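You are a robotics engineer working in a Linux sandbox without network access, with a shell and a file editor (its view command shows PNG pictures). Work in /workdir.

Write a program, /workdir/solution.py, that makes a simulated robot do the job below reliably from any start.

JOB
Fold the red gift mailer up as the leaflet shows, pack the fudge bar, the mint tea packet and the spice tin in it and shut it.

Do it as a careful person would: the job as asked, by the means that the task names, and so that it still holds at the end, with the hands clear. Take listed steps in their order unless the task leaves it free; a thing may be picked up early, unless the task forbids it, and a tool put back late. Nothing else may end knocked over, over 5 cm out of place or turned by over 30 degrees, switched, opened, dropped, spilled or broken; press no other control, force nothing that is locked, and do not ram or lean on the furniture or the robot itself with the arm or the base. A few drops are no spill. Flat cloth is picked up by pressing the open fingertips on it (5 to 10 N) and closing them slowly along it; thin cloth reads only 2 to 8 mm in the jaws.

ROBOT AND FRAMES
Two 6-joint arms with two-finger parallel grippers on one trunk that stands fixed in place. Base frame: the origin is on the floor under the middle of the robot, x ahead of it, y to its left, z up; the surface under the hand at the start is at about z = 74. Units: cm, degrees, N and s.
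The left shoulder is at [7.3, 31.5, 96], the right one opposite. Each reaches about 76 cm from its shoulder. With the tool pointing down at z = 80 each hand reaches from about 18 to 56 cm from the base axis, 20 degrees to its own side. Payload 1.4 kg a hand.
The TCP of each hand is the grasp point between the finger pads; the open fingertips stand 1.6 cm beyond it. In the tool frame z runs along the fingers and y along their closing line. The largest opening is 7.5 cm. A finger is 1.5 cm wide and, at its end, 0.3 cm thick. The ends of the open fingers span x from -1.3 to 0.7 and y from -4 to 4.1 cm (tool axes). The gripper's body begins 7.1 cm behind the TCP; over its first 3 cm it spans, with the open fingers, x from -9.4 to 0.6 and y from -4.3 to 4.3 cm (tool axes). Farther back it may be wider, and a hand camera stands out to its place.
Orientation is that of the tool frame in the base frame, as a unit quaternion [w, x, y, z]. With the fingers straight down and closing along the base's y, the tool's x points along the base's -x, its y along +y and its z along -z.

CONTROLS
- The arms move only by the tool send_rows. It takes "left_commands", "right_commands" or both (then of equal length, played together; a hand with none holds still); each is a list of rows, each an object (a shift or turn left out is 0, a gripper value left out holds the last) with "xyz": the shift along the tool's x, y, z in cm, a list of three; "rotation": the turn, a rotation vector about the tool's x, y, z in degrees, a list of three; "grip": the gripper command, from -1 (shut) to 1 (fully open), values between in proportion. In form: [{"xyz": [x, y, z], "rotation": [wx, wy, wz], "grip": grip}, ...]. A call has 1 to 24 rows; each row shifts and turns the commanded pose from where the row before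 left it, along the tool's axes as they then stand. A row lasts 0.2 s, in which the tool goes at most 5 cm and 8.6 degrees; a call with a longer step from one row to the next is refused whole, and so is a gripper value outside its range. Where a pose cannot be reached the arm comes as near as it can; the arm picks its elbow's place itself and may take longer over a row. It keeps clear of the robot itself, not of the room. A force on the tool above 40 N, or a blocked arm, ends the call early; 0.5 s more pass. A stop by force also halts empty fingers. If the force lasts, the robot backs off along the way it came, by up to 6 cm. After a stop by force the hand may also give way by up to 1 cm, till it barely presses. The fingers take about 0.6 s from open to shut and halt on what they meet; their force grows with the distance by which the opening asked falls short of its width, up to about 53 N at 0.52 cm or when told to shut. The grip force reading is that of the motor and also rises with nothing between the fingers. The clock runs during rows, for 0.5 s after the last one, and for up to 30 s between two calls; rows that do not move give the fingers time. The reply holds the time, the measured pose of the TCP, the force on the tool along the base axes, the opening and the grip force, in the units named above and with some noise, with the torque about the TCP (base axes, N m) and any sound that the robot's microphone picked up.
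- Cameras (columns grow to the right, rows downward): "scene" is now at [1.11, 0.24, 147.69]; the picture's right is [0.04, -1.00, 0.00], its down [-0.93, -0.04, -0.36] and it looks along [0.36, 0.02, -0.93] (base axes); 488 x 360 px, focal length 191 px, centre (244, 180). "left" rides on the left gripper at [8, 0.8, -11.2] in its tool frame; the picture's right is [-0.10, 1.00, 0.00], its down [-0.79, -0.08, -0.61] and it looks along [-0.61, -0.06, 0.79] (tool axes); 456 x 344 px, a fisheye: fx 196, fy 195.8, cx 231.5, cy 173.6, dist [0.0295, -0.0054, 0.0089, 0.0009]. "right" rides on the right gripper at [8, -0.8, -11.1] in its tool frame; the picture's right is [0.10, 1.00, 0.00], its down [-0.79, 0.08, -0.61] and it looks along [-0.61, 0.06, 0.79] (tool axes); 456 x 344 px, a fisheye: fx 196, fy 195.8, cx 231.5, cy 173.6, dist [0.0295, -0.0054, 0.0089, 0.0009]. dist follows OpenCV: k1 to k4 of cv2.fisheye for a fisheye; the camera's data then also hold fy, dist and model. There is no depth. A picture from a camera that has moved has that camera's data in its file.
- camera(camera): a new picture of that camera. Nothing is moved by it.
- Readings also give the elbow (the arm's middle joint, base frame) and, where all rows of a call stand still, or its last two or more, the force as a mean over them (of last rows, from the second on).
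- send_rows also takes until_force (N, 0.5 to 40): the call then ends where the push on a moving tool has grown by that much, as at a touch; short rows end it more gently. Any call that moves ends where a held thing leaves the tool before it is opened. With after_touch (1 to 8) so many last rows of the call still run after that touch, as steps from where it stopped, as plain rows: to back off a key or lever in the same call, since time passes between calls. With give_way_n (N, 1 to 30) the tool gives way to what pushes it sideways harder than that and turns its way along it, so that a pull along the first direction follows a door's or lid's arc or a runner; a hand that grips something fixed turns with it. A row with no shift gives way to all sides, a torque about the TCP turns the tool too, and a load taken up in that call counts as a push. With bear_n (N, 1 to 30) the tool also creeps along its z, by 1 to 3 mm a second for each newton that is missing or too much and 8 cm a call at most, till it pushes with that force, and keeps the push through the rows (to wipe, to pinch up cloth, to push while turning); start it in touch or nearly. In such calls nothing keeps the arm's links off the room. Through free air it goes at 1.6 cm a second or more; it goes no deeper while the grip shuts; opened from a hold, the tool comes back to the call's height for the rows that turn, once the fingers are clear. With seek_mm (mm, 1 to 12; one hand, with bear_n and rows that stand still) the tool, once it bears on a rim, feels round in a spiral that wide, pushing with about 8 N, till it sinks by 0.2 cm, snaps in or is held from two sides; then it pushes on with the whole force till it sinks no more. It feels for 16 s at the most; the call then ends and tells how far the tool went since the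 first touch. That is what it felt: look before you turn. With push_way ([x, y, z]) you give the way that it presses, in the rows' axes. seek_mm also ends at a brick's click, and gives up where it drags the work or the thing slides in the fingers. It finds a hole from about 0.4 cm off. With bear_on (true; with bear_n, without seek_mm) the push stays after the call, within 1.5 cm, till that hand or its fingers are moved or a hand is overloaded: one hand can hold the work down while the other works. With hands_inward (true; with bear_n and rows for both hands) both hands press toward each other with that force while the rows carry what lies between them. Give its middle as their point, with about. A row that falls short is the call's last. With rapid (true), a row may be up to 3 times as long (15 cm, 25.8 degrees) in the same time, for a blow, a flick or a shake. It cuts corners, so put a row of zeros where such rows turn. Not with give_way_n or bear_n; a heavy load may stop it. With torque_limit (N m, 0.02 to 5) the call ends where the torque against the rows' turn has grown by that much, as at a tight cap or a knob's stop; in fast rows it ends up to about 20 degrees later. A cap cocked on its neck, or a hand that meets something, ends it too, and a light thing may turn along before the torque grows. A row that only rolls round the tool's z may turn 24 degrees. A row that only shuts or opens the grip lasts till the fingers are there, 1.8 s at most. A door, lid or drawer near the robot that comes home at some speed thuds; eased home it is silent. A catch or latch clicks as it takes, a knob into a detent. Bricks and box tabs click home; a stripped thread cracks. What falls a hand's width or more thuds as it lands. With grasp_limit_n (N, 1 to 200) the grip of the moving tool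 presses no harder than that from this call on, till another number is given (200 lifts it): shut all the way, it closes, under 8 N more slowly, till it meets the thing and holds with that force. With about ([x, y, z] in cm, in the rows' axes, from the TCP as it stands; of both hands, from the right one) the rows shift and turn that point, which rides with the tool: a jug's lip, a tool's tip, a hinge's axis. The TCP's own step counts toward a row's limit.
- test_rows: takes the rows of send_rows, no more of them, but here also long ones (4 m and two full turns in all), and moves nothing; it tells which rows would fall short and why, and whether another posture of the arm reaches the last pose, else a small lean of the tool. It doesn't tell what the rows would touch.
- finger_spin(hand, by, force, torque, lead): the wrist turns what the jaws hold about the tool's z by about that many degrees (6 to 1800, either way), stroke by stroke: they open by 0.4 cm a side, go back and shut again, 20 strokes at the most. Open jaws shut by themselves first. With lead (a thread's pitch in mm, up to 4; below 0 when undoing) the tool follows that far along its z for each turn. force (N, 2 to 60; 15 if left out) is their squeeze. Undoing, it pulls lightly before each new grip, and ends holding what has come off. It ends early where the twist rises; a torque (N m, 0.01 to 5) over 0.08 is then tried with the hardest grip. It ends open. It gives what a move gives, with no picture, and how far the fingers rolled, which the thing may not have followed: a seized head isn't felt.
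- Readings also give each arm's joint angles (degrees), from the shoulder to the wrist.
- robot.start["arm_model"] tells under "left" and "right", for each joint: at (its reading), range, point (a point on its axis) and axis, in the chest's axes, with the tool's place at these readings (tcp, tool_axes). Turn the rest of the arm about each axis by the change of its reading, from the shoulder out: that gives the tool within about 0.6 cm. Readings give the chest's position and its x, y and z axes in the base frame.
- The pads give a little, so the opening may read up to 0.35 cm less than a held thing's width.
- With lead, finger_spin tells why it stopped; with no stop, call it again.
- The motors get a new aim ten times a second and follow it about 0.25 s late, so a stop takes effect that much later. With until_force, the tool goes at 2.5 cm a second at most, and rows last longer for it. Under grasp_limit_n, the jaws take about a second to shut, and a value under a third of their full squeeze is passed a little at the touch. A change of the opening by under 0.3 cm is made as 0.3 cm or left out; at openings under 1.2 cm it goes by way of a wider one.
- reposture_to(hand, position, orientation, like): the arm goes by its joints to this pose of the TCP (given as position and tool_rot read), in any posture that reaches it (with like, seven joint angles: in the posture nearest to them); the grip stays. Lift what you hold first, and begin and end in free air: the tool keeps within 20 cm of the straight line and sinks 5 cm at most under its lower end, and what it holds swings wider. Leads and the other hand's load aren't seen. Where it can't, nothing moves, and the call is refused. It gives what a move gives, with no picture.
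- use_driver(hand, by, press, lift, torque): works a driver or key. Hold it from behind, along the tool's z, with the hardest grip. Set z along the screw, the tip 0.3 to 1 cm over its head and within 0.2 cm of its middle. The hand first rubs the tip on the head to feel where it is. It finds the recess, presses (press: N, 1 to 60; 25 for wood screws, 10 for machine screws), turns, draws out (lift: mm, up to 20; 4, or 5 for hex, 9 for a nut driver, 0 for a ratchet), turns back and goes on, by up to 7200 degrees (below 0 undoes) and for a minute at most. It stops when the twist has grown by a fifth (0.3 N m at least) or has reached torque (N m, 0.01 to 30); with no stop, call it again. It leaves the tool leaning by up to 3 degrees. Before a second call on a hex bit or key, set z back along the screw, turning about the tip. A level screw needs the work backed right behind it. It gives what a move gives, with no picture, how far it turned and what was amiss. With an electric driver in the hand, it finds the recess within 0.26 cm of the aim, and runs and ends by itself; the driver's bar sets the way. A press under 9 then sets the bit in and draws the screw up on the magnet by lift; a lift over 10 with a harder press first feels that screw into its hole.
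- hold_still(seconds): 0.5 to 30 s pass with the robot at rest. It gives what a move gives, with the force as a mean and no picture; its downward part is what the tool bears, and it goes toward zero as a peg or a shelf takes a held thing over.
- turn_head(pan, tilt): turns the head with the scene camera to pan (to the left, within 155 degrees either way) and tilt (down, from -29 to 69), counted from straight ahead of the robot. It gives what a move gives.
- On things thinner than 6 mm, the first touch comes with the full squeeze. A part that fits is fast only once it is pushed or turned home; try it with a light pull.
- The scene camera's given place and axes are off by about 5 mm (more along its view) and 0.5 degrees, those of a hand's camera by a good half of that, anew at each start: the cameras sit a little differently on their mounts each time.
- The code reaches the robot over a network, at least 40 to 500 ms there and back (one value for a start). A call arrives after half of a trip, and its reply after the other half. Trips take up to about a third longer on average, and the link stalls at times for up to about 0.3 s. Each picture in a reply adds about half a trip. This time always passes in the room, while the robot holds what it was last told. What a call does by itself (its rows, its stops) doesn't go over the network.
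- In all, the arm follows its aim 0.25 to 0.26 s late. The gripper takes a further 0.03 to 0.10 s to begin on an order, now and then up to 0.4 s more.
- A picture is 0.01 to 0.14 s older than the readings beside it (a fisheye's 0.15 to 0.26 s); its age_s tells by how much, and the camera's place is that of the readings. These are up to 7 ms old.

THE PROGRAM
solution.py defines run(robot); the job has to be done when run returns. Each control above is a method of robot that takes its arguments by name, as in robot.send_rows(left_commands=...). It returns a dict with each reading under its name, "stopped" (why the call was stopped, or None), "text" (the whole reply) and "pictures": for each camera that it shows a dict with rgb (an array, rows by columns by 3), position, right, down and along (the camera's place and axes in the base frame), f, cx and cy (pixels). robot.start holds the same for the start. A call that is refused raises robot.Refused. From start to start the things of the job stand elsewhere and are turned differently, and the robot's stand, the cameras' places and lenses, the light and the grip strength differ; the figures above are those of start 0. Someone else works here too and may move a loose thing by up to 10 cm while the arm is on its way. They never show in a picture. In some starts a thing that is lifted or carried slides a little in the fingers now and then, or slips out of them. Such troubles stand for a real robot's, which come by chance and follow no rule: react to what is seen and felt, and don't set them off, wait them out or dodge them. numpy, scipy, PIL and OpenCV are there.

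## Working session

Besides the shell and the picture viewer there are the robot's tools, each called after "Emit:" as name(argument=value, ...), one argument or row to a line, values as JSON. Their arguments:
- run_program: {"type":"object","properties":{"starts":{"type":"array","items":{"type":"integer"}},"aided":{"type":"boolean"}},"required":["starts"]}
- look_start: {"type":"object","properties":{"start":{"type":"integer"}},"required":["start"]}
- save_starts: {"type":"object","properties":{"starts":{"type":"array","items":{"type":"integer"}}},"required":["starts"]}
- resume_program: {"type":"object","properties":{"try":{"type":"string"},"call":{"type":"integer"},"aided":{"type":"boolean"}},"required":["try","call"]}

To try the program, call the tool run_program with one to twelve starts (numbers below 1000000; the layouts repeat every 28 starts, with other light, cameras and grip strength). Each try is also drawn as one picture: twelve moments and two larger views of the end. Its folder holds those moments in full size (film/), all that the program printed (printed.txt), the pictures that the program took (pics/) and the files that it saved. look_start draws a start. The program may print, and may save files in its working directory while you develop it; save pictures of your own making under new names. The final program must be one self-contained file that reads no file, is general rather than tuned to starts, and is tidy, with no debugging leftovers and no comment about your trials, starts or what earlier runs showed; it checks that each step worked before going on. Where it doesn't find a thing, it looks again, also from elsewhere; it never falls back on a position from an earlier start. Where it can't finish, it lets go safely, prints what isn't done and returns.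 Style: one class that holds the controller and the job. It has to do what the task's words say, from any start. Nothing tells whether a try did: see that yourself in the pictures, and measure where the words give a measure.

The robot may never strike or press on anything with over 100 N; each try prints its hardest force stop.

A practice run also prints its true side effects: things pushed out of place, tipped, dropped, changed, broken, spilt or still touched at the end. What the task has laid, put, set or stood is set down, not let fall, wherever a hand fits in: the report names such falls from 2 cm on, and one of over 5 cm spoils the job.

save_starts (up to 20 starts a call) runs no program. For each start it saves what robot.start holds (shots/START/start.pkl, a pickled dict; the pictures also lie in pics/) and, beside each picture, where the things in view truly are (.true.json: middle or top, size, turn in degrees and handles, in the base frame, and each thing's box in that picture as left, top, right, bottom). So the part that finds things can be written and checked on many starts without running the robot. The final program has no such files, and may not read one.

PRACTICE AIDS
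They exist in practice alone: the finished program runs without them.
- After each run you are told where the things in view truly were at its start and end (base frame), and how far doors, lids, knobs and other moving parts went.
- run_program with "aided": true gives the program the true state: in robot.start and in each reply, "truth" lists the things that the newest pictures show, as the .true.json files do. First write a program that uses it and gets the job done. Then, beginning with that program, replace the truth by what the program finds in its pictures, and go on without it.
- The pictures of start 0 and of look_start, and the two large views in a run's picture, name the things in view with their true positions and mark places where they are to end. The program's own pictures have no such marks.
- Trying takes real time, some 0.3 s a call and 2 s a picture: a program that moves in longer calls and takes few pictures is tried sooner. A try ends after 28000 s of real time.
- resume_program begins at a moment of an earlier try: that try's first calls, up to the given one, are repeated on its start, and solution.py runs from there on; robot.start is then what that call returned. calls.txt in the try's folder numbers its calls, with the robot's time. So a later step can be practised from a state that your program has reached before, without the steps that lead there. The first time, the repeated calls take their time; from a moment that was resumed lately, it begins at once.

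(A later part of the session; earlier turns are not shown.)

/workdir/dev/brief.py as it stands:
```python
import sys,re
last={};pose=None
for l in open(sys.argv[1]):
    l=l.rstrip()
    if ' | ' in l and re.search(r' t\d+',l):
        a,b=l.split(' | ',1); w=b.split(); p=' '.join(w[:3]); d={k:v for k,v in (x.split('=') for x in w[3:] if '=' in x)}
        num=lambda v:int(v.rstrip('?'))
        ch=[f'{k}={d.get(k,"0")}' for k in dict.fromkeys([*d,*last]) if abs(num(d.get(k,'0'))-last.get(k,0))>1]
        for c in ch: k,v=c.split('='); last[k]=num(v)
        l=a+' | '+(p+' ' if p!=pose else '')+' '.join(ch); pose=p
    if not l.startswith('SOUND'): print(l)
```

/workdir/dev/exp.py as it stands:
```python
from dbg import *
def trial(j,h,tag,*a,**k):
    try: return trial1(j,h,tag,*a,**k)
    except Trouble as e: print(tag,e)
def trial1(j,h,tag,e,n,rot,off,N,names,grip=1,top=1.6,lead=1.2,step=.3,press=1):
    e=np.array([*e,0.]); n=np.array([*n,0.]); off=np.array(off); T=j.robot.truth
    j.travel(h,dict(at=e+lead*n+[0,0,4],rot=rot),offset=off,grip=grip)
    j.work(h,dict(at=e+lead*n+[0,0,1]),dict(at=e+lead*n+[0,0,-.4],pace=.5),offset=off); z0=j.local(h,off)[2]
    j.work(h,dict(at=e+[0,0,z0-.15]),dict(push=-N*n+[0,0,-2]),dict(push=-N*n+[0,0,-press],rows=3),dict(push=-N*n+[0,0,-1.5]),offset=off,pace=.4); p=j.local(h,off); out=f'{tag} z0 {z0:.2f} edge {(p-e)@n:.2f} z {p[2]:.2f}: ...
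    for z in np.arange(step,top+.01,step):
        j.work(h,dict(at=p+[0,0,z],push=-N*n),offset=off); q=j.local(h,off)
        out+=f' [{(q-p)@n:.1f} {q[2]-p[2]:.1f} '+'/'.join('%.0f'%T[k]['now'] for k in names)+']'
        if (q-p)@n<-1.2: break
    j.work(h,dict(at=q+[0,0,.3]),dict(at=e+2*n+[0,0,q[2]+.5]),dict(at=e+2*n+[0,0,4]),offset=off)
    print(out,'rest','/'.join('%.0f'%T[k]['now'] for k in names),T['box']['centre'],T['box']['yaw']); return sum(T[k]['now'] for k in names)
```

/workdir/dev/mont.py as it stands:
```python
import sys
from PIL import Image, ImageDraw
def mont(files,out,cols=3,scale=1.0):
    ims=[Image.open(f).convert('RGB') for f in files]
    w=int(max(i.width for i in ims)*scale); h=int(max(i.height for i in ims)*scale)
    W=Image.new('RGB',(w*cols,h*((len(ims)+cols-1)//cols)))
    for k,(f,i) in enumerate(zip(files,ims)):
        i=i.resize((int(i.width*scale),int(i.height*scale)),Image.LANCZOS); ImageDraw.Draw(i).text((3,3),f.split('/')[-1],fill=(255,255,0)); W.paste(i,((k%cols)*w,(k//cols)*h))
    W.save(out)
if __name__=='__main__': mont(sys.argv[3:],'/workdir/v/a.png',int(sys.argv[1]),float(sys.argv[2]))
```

```bash
cd /workdir && ls && wc -l src/*.py dev/*.py && cat res.sh last.sh solution.py
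```

```text
dev
geo.py
last.sh
pics
res.sh
runs
shots
solution.py
src
start0
v
   182 src/00_head.py
   213 src/10_arm.py
   330 src/20_see.py
    84 src/25_table.py
    89 src/30_start.py
   129 src/35_push.py
   311 src/40_fold.py
   180 src/50_pack.py
    94 src/60_shut.py
    93 src/70_job.py
    45 dev/bot0.py
    98 dev/bot1.py
    11 dev/brief.py
    55 dev/c1.py
     6 dev/c2.py
    39 dev/c3.py
    41 dev/c4.py
    57 dev/clr.py
    15 dev/d1.py
     9 dev/d2.py
     4 dev/d3.py
   119 dev/dbg.py
    44 dev/dry.py
    10 dev/ed.py
    15 dev/exp.py
    24 dev/f1.py
    15 dev/h1.py
    15 dev/h2.py
    38 dev/kin.py
    10 dev/mont.py
    12 dev/ov.py
    16 dev/r1.py
    14 dev/rect.py
    57 dev/seq.py
  1705 dev/sol.py
     7 dev/t1.py
    13 dev/t2.py
    24 dev/t3.py
    16 dev/tr.py
    22 dev/vis0.py
  4261 total
#!/bin/bash
# usage: res.sh run mark : choose the state for resume_program
cp /workdir/runs/$1/m_$2.pkl /workdir/dev/resume.pkl; python3 -c "
import pickle; print('$1 call',pickle.load(open('/workdir/dev/resume.pkl','rb'))['n'])"
#!/bin/bash
# usage: [G=regex] [R=runprefix] last.sh [cols scale [glob]] : prints out.txt of all runs of the newest call
n=${R:-$(ls /workdir/runs | tail -1 | cut -c1-3)}
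for d in /workdir/runs/${n}*; do cd $d; echo "# $(basename $d)"; grep -E "${G:-.}" out.txt > /tmp/o.txt; python3 /workdir/dev/brief.py /tmp/o.txt | cut -c1-${W:-220} | tail -${T:-200}; grep -A30 Traceback printed.txt; done
[ -n "$1" ] && python3 /workdir/dev/mont.py $1 $2 ${3:-p[0-9]*.png}
exit 0
import sys; sys.path.insert(0,'/workdir/dev')
from exp import *
def job(j):
    j.do_job()
def run(robot): main(robot,job)
```

```bash
cd /workdir && cat src/00_head.py src/10_arm.py
```

```text
"""Folds the red gift mailer, packs the three treats in it and shuts it.

Lengths are in cm, forces in N and angles in degrees (joints in radians). The mailer's frame has its
origin under the middle of the base, x to the right and y toward the lid. Moves are written for the
right hand and mirrored for the left one.
"""
import re

import cv2
import numpy as np
from scipy.ndimage import gaussian_filter1d, map_coordinates
from scipy.spatial.transform import Rotation

HANDS = ('left', 'right')
SIDE = {'left': -1, 'right': 1}
OTHER = {'left': 'right', 'right': 'left'}
TABLE = 74.0
CARD = 0.3
BOX_PLACE = np.array([38.5, 0.])
UP = np.array([0., 0., 1.])

# Half the length and width of each treat, and their common height.
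TREATS = {'fudge bar': (4.25, 2.1), 'mint tea packet': (3.5, 2.4), 'spice tin': (2.7, 2.7)}
THICK = 1.8
# Their places in the box (x and level), and their tints there, as against the wood of the table.
PACKED_AT = {'fudge bar': (-2.8, CARD), 'mint tea packet': (2.9, CARD), 'spice tin': (0, CARD + THICK)}
PACKED_TINTS = {'fudge bar': (0, -.17), 'mint tea packet': (-.4, .28), 'spice tin': (.13, .42)}

# The six moving joints: servo stiffness (N cm / rad), friction band, sag, backlash and give under load.
JOINTS = [0, 1, 3, 4, 5, 6]
STIFFNESS = np.array([8000, 8000, 8000, 1050, 1050, 1050.])
FRICTION = np.radians([0.32, 0.46, 0.36, 0.45, 0.62, 0.5])
LOAD_FRICTION = 0.13
SAG = np.radians([0, -0.1, -0.25, 0.1, 0, 0])
BACKLASH = np.radians([0.16, 0.06, 0.03, 0.04, 0.08, 0.05])
GIVE = np.radians([0.05, 0.04, 0.08, 0.5, 0.5, 0.5]) / 100
CHEST = np.array([0, 0, 92]), np.array([15, 40, 8])
TIP = np.array([-0.05, 0, 1.6])
NOSE = np.array([0.4, 0, 1.5])
NEAR_PAD = np.array([0.2, 3.75, 1.55])
FAR_PAD = np.array([0.6, -3.75, 1.55])
WEDGE = np.array([0.4, 1.9, 1.5])

# Panels: name -> (parent, a point of the crease, its axis, outline on the flat blank).
def _mirrored(points):
    return [(-x, y) for x, y in reversed(points)]


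def _whole(half):
    return half + _mirrored(half)


PANELS = {
    'base': (None, None, None, _whole([(9.33, -5.65), (9.33, 5.65)])),
    'front': ('base', (0, -5.65), (-1, 0), _whole([(.4, -12.03), (.87, -12.45), (1, -12.95), (9, -12.95), (9, -5.65)])),
    'back': ('base', (0, 5.65), (1, 0), _whole([(9, 5.65), (9, 12.95)])),
    'lid': ('back', (0, 12.95), (1, 0), _whole([(8.19, 12.95), (8.19, 23.91)])),
    'flap': ('lid', (0, 23.91), (1, 0), _whole([(7.48, 23.91), (7.48, 28.4), (7.27, 29.3), (6.8, 29.95), (6.15, 30.42),
                                               (5.3, 30.58)])),
}
_EAR = [(9, 5.85), (13.7, 5.85), (14.05, 6.2), (14.05, 11.08), (11.6, 12.52), (9, 12.7)]
for _hand, _s in SIDE.items():
    for _name, _parent, _x, _outline in (
            ('front ear', 'front', 9, [(x, -y) for x, y in reversed(_EAR)]),
            ('back ear', 'back', 9, _EAR),
            ('wing', 'lid', 8.19, [(8.19, 13.15), (10, 13.63), (11.75, 14.88), (13.3, 16.55), (14.34, 17.95),
                                   (14.34, 21.18), (8.19, 23.38)]),
            ('outer', 'base', 9.33, [(9.33, -5.76), (16.63, -5.76), (16.63, 5.76), (9.33, 5.76)]),
            ('top', _hand + ' outer', 16.63, [(16.63, -5.35), (17.31, -5.33), (17.31, 5.33), (16.63, 5.35)]),
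            ('inner', _hand + ' top', 17.31, [(17.31, -5.33), (24.2, -5.05), (24.2, 5.05), (17.31, 5.33)])):
        PANELS[f'{_hand} {_name}'] = (_parent, (_s * _x, 0), (0, -_s), _outline if _s > 0 else _mirrored(_outline))
NAMES = list(PANELS)

# Places where a finger can push the flat blank's right half, with the way into the card; and how the blank slides.
PUSH_PLACES = ([((24.2, y), 180) for y in (-2.7, 0, 2.7)] + [((x, 5.2), -90) for x in (17, 21.5)]
               + [((x, -5.2), 90) for x in (17, 21.5)] + [((x, -12.95), 90) for x in (3, 7.5)]
               + [((14.05, -8.6), 180), ((14.05, 8.6), 180), ((14.34, 19.5), 180), ((11.5, 22.2), -110),
                  ((7.48, 26.5), 180), ((2.5, 30.58), -90)])
SLIDE_CENTRE = 6.2j
SLIDE_RADIUS = 15.

# Edges of an open finger that its own camera sees against the table (tool frame, the finger at +y).
FINGER_EDGES = [[(0.7, 4.01, 1.2), (0.7, 4.4, -1.0)], [(0.7, 4.76, -2.0), (0.7, 5.89, -4.7)],
                [(-0.2, 3.75, 1.56), (-0.7, 3.75, 1.31)], [(-1.37, 3.75, 0.6), (-3.17, 3.75, -2.2)]]

# Layout of the estimate: mailer pose, crease angles, and the errors of the arms and the cameras.
POSE = slice(0, 6)
CREASE = {name: 5 + i for i, name in enumerate(NAMES) if i}
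OFFSET = {'left': slice(22, 28), 'right': slice(28, 34)}
MOUNT = {'left': slice(34, 40), 'right': slice(40, 46), 'scene': slice(46, 52)}
LENS = {'left': 52, 'right': 53, 'scene': 54}
SIZE = 55


class Trouble(Exception):
    """A step can't go on as planned."""


def unit(v):
    v = np.asarray(v, float)
    return v / (np.linalg.norm(v, axis=-1, keepdims=True) + 1e-12)


def cross(a, b):
    return np.stack([a[..., 1] * b[..., 2] - a[..., 2] * b[..., 1], a[..., 2] * b[..., 0] - a[..., 0] * b[..., 2],
                     a[..., 0] * b[..., 1] - a[..., 1] * b[..., 0]], -1)


def turn(v):
    """Rotation matrix of a rotation vector in radians."""
    return cv2.Rodrigues(np.asarray(v, float))[0]


def turn_of(matrix):
    return Rotation.from_matrix(matrix).as_rotvec()


def about(axis, degrees):
    return turn(np.radians(degrees) * np.asarray(axis, float))


def heading(degrees):
    return np.array([np.cos(np.radians(degrees)), np.sin(np.radians(degrees)), 0.])


def aim(camera, out=0., back=0.):
    """Fingers down with the camera toward an azimuth, then the wrist leaned toward +x (out) and +y (back)."""
    x = heading(camera)
    return about((-1, 0, 0), back) @ about((0, 1, 0), out) @ np.column_stack([x, cross(-UP, x), -UP])


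def leaning(camera, lean):
    """Fingers down with the camera toward an azimuth, and the wrist leaned that way too."""
    return about(heading(camera + 90), lean) @ aim(camera)


def bent(panel, point, **angles):
    """Place and axes of a point of the flat blank's right half, with creases folded by some degrees."""
    name = panel if panel in PANELS else 'right ' + panel.replace('_', ' ')
    point, axes = np.asarray(point, float), np.eye(3)
    while name != 'base':
        parent, pivot, axis, _ = PANELS[name]
        rot = about([*axis, 0], angles.get(name.replace('right ', '').replace(' ', '_'), 0))
        pivot = np.array([*pivot, CARD / 2])
        point, axes, name = pivot + rot @ (point - pivot), rot @ axes, parent
    return point, axes


def sample(image, pixels):
    return map_coordinates(image, [pixels[..., 1], pixels[..., 0]], order=1, mode='nearest')


class MailerJob:
    def __init__(self, robot):
        self.robot = robot
        self.reading = robot.start
        chest = np.array(robot.start['chest position'], float)
        self.arms = {}
        for hand in HANDS:
            model = robot.start['arm_model'][hand]
            self.arms[hand] = dict(
                at=np.radians(model['at'])[JOINTS], limits=np.radians(model['range'])[JOINTS],
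                points=np.array(model['point'])[JOINTS] + chest, axes=unit(np.array(model['axis'])[JOINTS]),
                tcp=np.array(model['tcp']) + chest, tool=Rotation.from_matrix(np.array(model['tool_axes']).T).as_matrix())
        self.x = np.zeros(SIZE)
        spread = np.zeros(SIZE)
        spread[:22] = 1e-3
        for hand in HANDS:
            spread[OFFSET[hand]] = np.radians([.6, .5, .5, 2, 2, 2])
            spread[MOUNT[hand]] = [.3] * 3 + [.007] * 3
        spread[MOUNT['scene']] = [.6] * 3 + [.01] * 3
        spread[list(LENS.values())] = .005
        self.cov = np.diag(spread ** 2)
        self.drift = {hand: np.zeros(6) for hand in HANDS}
        self.last_way = {hand: np.zeros(6) for hand in HANDS}
        self.commanded, self.goal, self.force, self.pinned, self.treats = {}, {}, {}, {}, {}
        self.unsettled, self.done, self.clicks, self.front_holder = set(), set(), 0, None
        self.edge = self.leaflet_map = self.blank_place = None
        for hand in HANDS:
            self.settle(hand)
        self.build_model()

    # ---------------------------------------------------------------- arms

    def chain(self, hand, q):
        """Tool position and axes, and the joints' points and axes, at joint angles q."""
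        arm = self.arms[hand]
        rot, shift, points, axes = np.eye(3), np.zeros(3), np.empty((6, 3)), np.empty((6, 3))
        for i in range(6):
            points[i], axes[i] = rot @ arm['points'][i] + shift, rot @ arm['axes'][i]
            rot = rot @ turn(arm['axes'][i] * (q[i] - arm['at'][i]))
            shift = points[i] - rot @ arm['points'][i]
        return rot @ arm['tcp'] + shift, rot @ arm['tool'], points, axes

    def solve(self, hand, position, rot, q):
        """Joint angles near q for a tool pose, and how far they miss it."""
        limits = self.arms[hand]['limits']
        for _ in range(40):
            p, r, points, axes = self.chain(hand, q)
            miss = np.r_[position - p, 20 * turn_of(rot @ r.T)]
            if np.abs(miss).max() < 3e-3:
                break
            jac = np.hstack([cross(axes, p - points), 20 * axes])
            step = np.linalg.solve(jac @ jac.T + .5 * np.eye(6), jac @ miss)
            q = np.clip(q + step * min(1, .4 / np.abs(step).max()), limits[:, 0] + .01, limits[:, 1] - .01)
        return q, np.abs(miss).max()

    def read_pose(self, hand):
        w, x, y, z = self.reading[hand + '_tool_rot']
        return np.array(self.reading[hand + '_position'], float), Rotation.from_quat([x, y, z, w]).as_matrix()

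    def read_joints(self, hand):
        return self.solve(hand, *self.read_pose(hand), np.radians(self.reading[hand + '_joint angles'])[JOINTS])[0]

    def weight(self, hand, q):
        """The torque of the arm's own weight on its joints."""
        p, rot, points, axes = self.chain(hand, q)
        masses = [(points[1:3].mean(0), 14, 1), (points[2:4].mean(0), 10, 2), (points[3:5].mean(0), 4, 3),
                  (p + rot @ [-3, 0, -12], 10, 5)]
        return sum((np.arange(6) <= last) * cross(axes, at - points)[:, 2] * -weight for at, weight, last in masses)

    def compliance(self, hand, q, offset):
        """How many cm a tool point yields to each newton on it."""
        p, rot, points, axes = self.chain(hand, q)
        levers = cross(axes, p + rot @ offset - points)
        return levers.T * (1 / STIFFNESS + GIVE) @ levers

    def bend(self, hand, q):
        """What backlash and the arm's own weight add to the joint angles that the motors read."""
        return GIVE * (self.weight(hand, q) - [0, 780, 440, 37, 0, 0]) - BACKLASH * self.last_way[hand]

    def joint_error(self, hand, q):
        return self.x[OFFSET[hand]] + self.drift[hand] + self.bend(hand, q)

    def joints(self, hand):
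        q = self.read_joints(hand)
        return q + self.joint_error(hand, q)

    def point(self, hand, offset=TIP):
        """Where a point of the tool truly is."""
        p, rot = self.chain(hand, self.joints(hand))[:2]
        return p + rot @ offset

    def settle(self, hand):
        """Takes the place where the hand is as the start of its next move."""
        self.commanded[hand] = self.read_pose(hand)
        self.goal[hand] = self.joints(hand)
        self.force[hand] = np.zeros(3)

    def anchor(self, hand):
        """After a move that was cut short, makes sure again of the pose that the robot's rows start from."""
        self.unsettled.discard(hand)
        p, rot = self.commanded[hand]
        x, y, z, w = Rotation.from_matrix(rot).as_quat()
        try:
            self.reading = self.robot.reposture_to(hand=hand, position=p.tolist(), orientation=[w, x, y, z],
                                                   like=list(self.reading[hand + '_joint angles']))
        except self.robot.Refused:
            self.unsettled.add(hand)

    def route(self, hand, stops, offset=TIP, pace=2.5, grip=None):
        """Rows (joints, grip, force, offset) that lead a tool point straight through stops in the base frame.

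        A stop may give: at (the point's place), rot, grip, push (force on the surroundings), pace (cm a row), rows,
        and pad (a new offset on a finger pad, which the jaws then open or close to).
        """
        q, force, rows = self.goal[hand], self.force[hand], []
        p, rot = self.chain(hand, q)[:2]
        p = p + rot @ offset
        for stop in stops:
            p1, rot1, offset1 = np.asarray(stop.get('at', p), float), stop.get('rot', rot), stop.get('pad', offset)
            force1, swing = np.asarray(stop.get('push', (0, 0, 0)), float), turn_of(rot.T @ rot1)
            length = max(np.linalg.norm(p1 - p) / stop.get('pace', pace), np.degrees(np.linalg.norm(swing)) / 5,
                         abs(offset1[1] - offset[1]) / .3)
            count = max(stop.get('rows', 1), int(np.ceil(length + np.linalg.norm(force1 - force) / 5 - .05)))
            for t in np.arange(1, count + 1) / count:
                r, point = rot @ turn(swing * t), offset + (offset1 - offset) * t
                q, miss = self.solve(hand, p + (p1 - p) * t - r @ point, r, q)
                if miss > .5:
                    raise Trouble(f'the {hand} hand cannot reach {np.round(p1).tolist()}')
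                jaws = min(abs(point[1]) / 1.875 - 1, 1) if 'pad' in stop else stop.get('grip', grip)
                rows.append((q, jaws, force + (force1 - force) * t, point))
            p, rot, force, offset = p1, rot1, force1, offset1
        return rows

    def command(self, hand, q, force, offset):
        """The pose to ask for, so that the arm stands at q and exerts a force despite its errors and softness."""
        self.last_way[hand] = np.clip(self.last_way[hand] + (q - self.goal[hand]) / np.radians(.15), -1, 1)
        self.goal[hand], self.force[hand] = q, force
        p, rot, points, axes = self.chain(hand, q)
        torque = cross(axes, p + rot @ offset - points) @ force
        friction = FRICTION + LOAD_FRICTION * np.abs(self.weight(hand, q) - torque) / STIFFNESS
        q = q - self.joint_error(hand, q) + SAG + friction * self.last_way[hand] + torque * (1 / STIFFNESS + GIVE)
        limits = self.arms[hand]['limits']
        return self.chain(hand, np.clip(q, limits[:, 0] + .01, limits[:, 1] - .01))[:2]

    def play(self, routes, **options):
        """Runs routes of one or both hands in step."""
        targets = []
        for i in range(max(len(rows) for rows in routes.values())):
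            rows = {hand: rows[min(i, len(rows) - 1)] for hand, rows in routes.items()}
            targets.append({hand: (*self.command(hand, q, force, offset), grip) for hand, (q, grip, force, offset) in rows.items()})
        self.send(targets, **options)

    def send(self, targets, carrying=False, **options):
        """Commands poses and grips in turn. Card that slips from between the fingers doesn't end the move."""
        while targets:
            commands, reached = {hand + '_commands': [] for hand in targets[0]}, [0]
            while len(reached) <= 24 and reached[-1] < len(targets):
                target = targets[reached[-1]]
                steps = {hand: (self.commanded[hand][1].T @ (p - self.commanded[hand][0]), turn_of(self.commanded[hand][1].T @ rot))
                         for hand, (p, rot, _) in target.items()}
                parts = 1 + int(max(max(np.linalg.norm(shift) / 4.9, np.degrees(np.linalg.norm(swing)) / 8.4)
                                    for shift, swing in steps.values()))
                for hand, (shift, swing) in steps.items():
                    row = {'xyz': (shift / parts).tolist(), 'rotation': np.degrees(swing / parts).tolist()}
                    if target[hand][2] is not None:
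                        row['grip'] = float(target[hand][2])
                    commands[hand + '_commands'].append(row)
                    p, rot = self.commanded[hand]
                    self.commanded[hand] = p + rot @ shift / parts, rot @ turn(swing / parts)
                reached.append(reached[-1] + (parts == 1))
            self.reading = self.robot.send_rows(**commands, **options)
            self.clicks += str(self.reading.get('heard')).count('click')
            short = next((f'{key}: {note}' for key, note in self.reading.items() if 'out of reach' in key), '')
            stopped = self.reading['stopped'] or short
            row = re.search(r'row (\d+)', stopped)
            row = min(int(row[1]), len(reached) - 1) if row else len(reached) - 1
            if stopped:
                self.unsettled.update(targets[0])
            if 'left the tool' in stopped and not carrying:
                self.commanded.update({hand: self.read_pose(hand) for hand in targets[0]})
                targets = targets[min(reached[row], len(targets) - 1):]
            elif self.reading['stopped'] or short and row < len(reached) - 1:
                for hand in targets[0]:
                    self.settle(hand)
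                raise Trouble(stopped)
            else:
                targets = targets[reached[-1]:]

    def move(self, hand, *stops, offset=TIP, pace=2.5, grip=None, **options):
        """Moves one hand. If the other one pins the mailer, it takes up most of the sideways push."""
        routes, other = {hand: self.route(hand, stops, offset, pace, grip)}, OTHER[hand]
        if other in self.pinned:
            press, point = self.pinned[other]
            routes[other] = [(self.goal[other], None, press - np.clip(.7 * row[2], -4, 4) * [1, 1, 0], point)
                             for row in routes[hand]]
        self.play(routes, **options)

    def set_grip(self, hand, grip, **options):
        self.send([{hand: (*self.commanded[hand], grip)}], **options)

    def posture(self, hand, at, rot, offset=TIP):
        """Joint angles for a tool pose with the elbow up, or None."""
        p = np.asarray(at, float) - rot @ offset
        wrist = p + rot @ [-4.4, 0, -17] - self.arms[hand]['points'][0]
        for roll in (0, 1.3, -1.3):
            q, miss = self.solve(hand, p, rot, np.array([np.arctan2(wrist[1], wrist[0]), .5, 1.4, .9, 1.57, roll]))
            if miss < .05 and q[2] > .55:
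                return q
        return None

    def can_reach(self, hand, at, rot):
        """Whether the fingertips get to a place with room in the joints and clear of the robot's chest."""
        q = self.posture(hand, at, rot, NOSE)
        if q is None or np.abs(self.arms[hand]['limits'] - q[:, None]).min() < .06:
            return False
        p, rot, points, _ = self.chain(hand, q)
        parts = (p + np.vstack(self.hand_hulls(7.5)) @ rot.T, 2.5), (points[3:], 6.5)
        return all(np.linalg.norm(np.maximum(np.abs(part - CHEST[0]) - CHEST[1], 0), axis=1).min() > gap for part, gap in parts)

    def swing(self, hand, goals, grip=None):
        """Rows that take the arm by its joints through postures, in free air."""
        if hand in self.unsettled:
            self.anchor(hand)
        q, rows = self.goal[hand], []
        for goal in goals:
            poses = [self.chain(hand, q + (goal - q) * t)[:2] for t in np.linspace(0, 1, 6)]
            length = max(max(np.linalg.norm(b[0] - a[0]) / 3.8, np.degrees(np.linalg.norm(turn_of(a[1].T @ b[1]))) / 7)
                         for a, b in zip(poses, poses[1:]))
            count = int(5 * length) + 1
            rows += [(q + (goal - q) * t, grip, np.zeros(3), TIP) for t in np.arange(1, count + 1) / count]
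            q = goal
        return rows

    def hand_hulls(self, width):
        """Corner points of the convex parts of a hand in its tool frame."""
        w = width / 2
        finger = np.array([(.8, 0, 1.6), (-.9, 0, 1.6), (.8, .35, 1.6), (-.9, .35, 1.6), (1, .9, -1.3), (-3.4, .9, -1.3),
                           (1.2, 2.4, -5), (1.2, 2.4, -7.2), (1.2, 0, -7.2), (-9.4, 0, -7.2), (-9.4, 2.4, -7.2)]) + [0, w, 0]
        blocks = [((-9.4, 1.2), (-4.3, 4.3), (-10.1, -6.4)), ((-7.6, -1.2), (-3.2, 3.2), (-22, -10)),
                  ((-1.2, 10.3), (-2.4, 2.4), (-15, -10.5))]
        return [finger, finger * [1, -1, 1]] + [np.array([(x, y, z) for x in xs for y in ys for z in zs], float)
                                                for xs, ys, zs in blocks]
```

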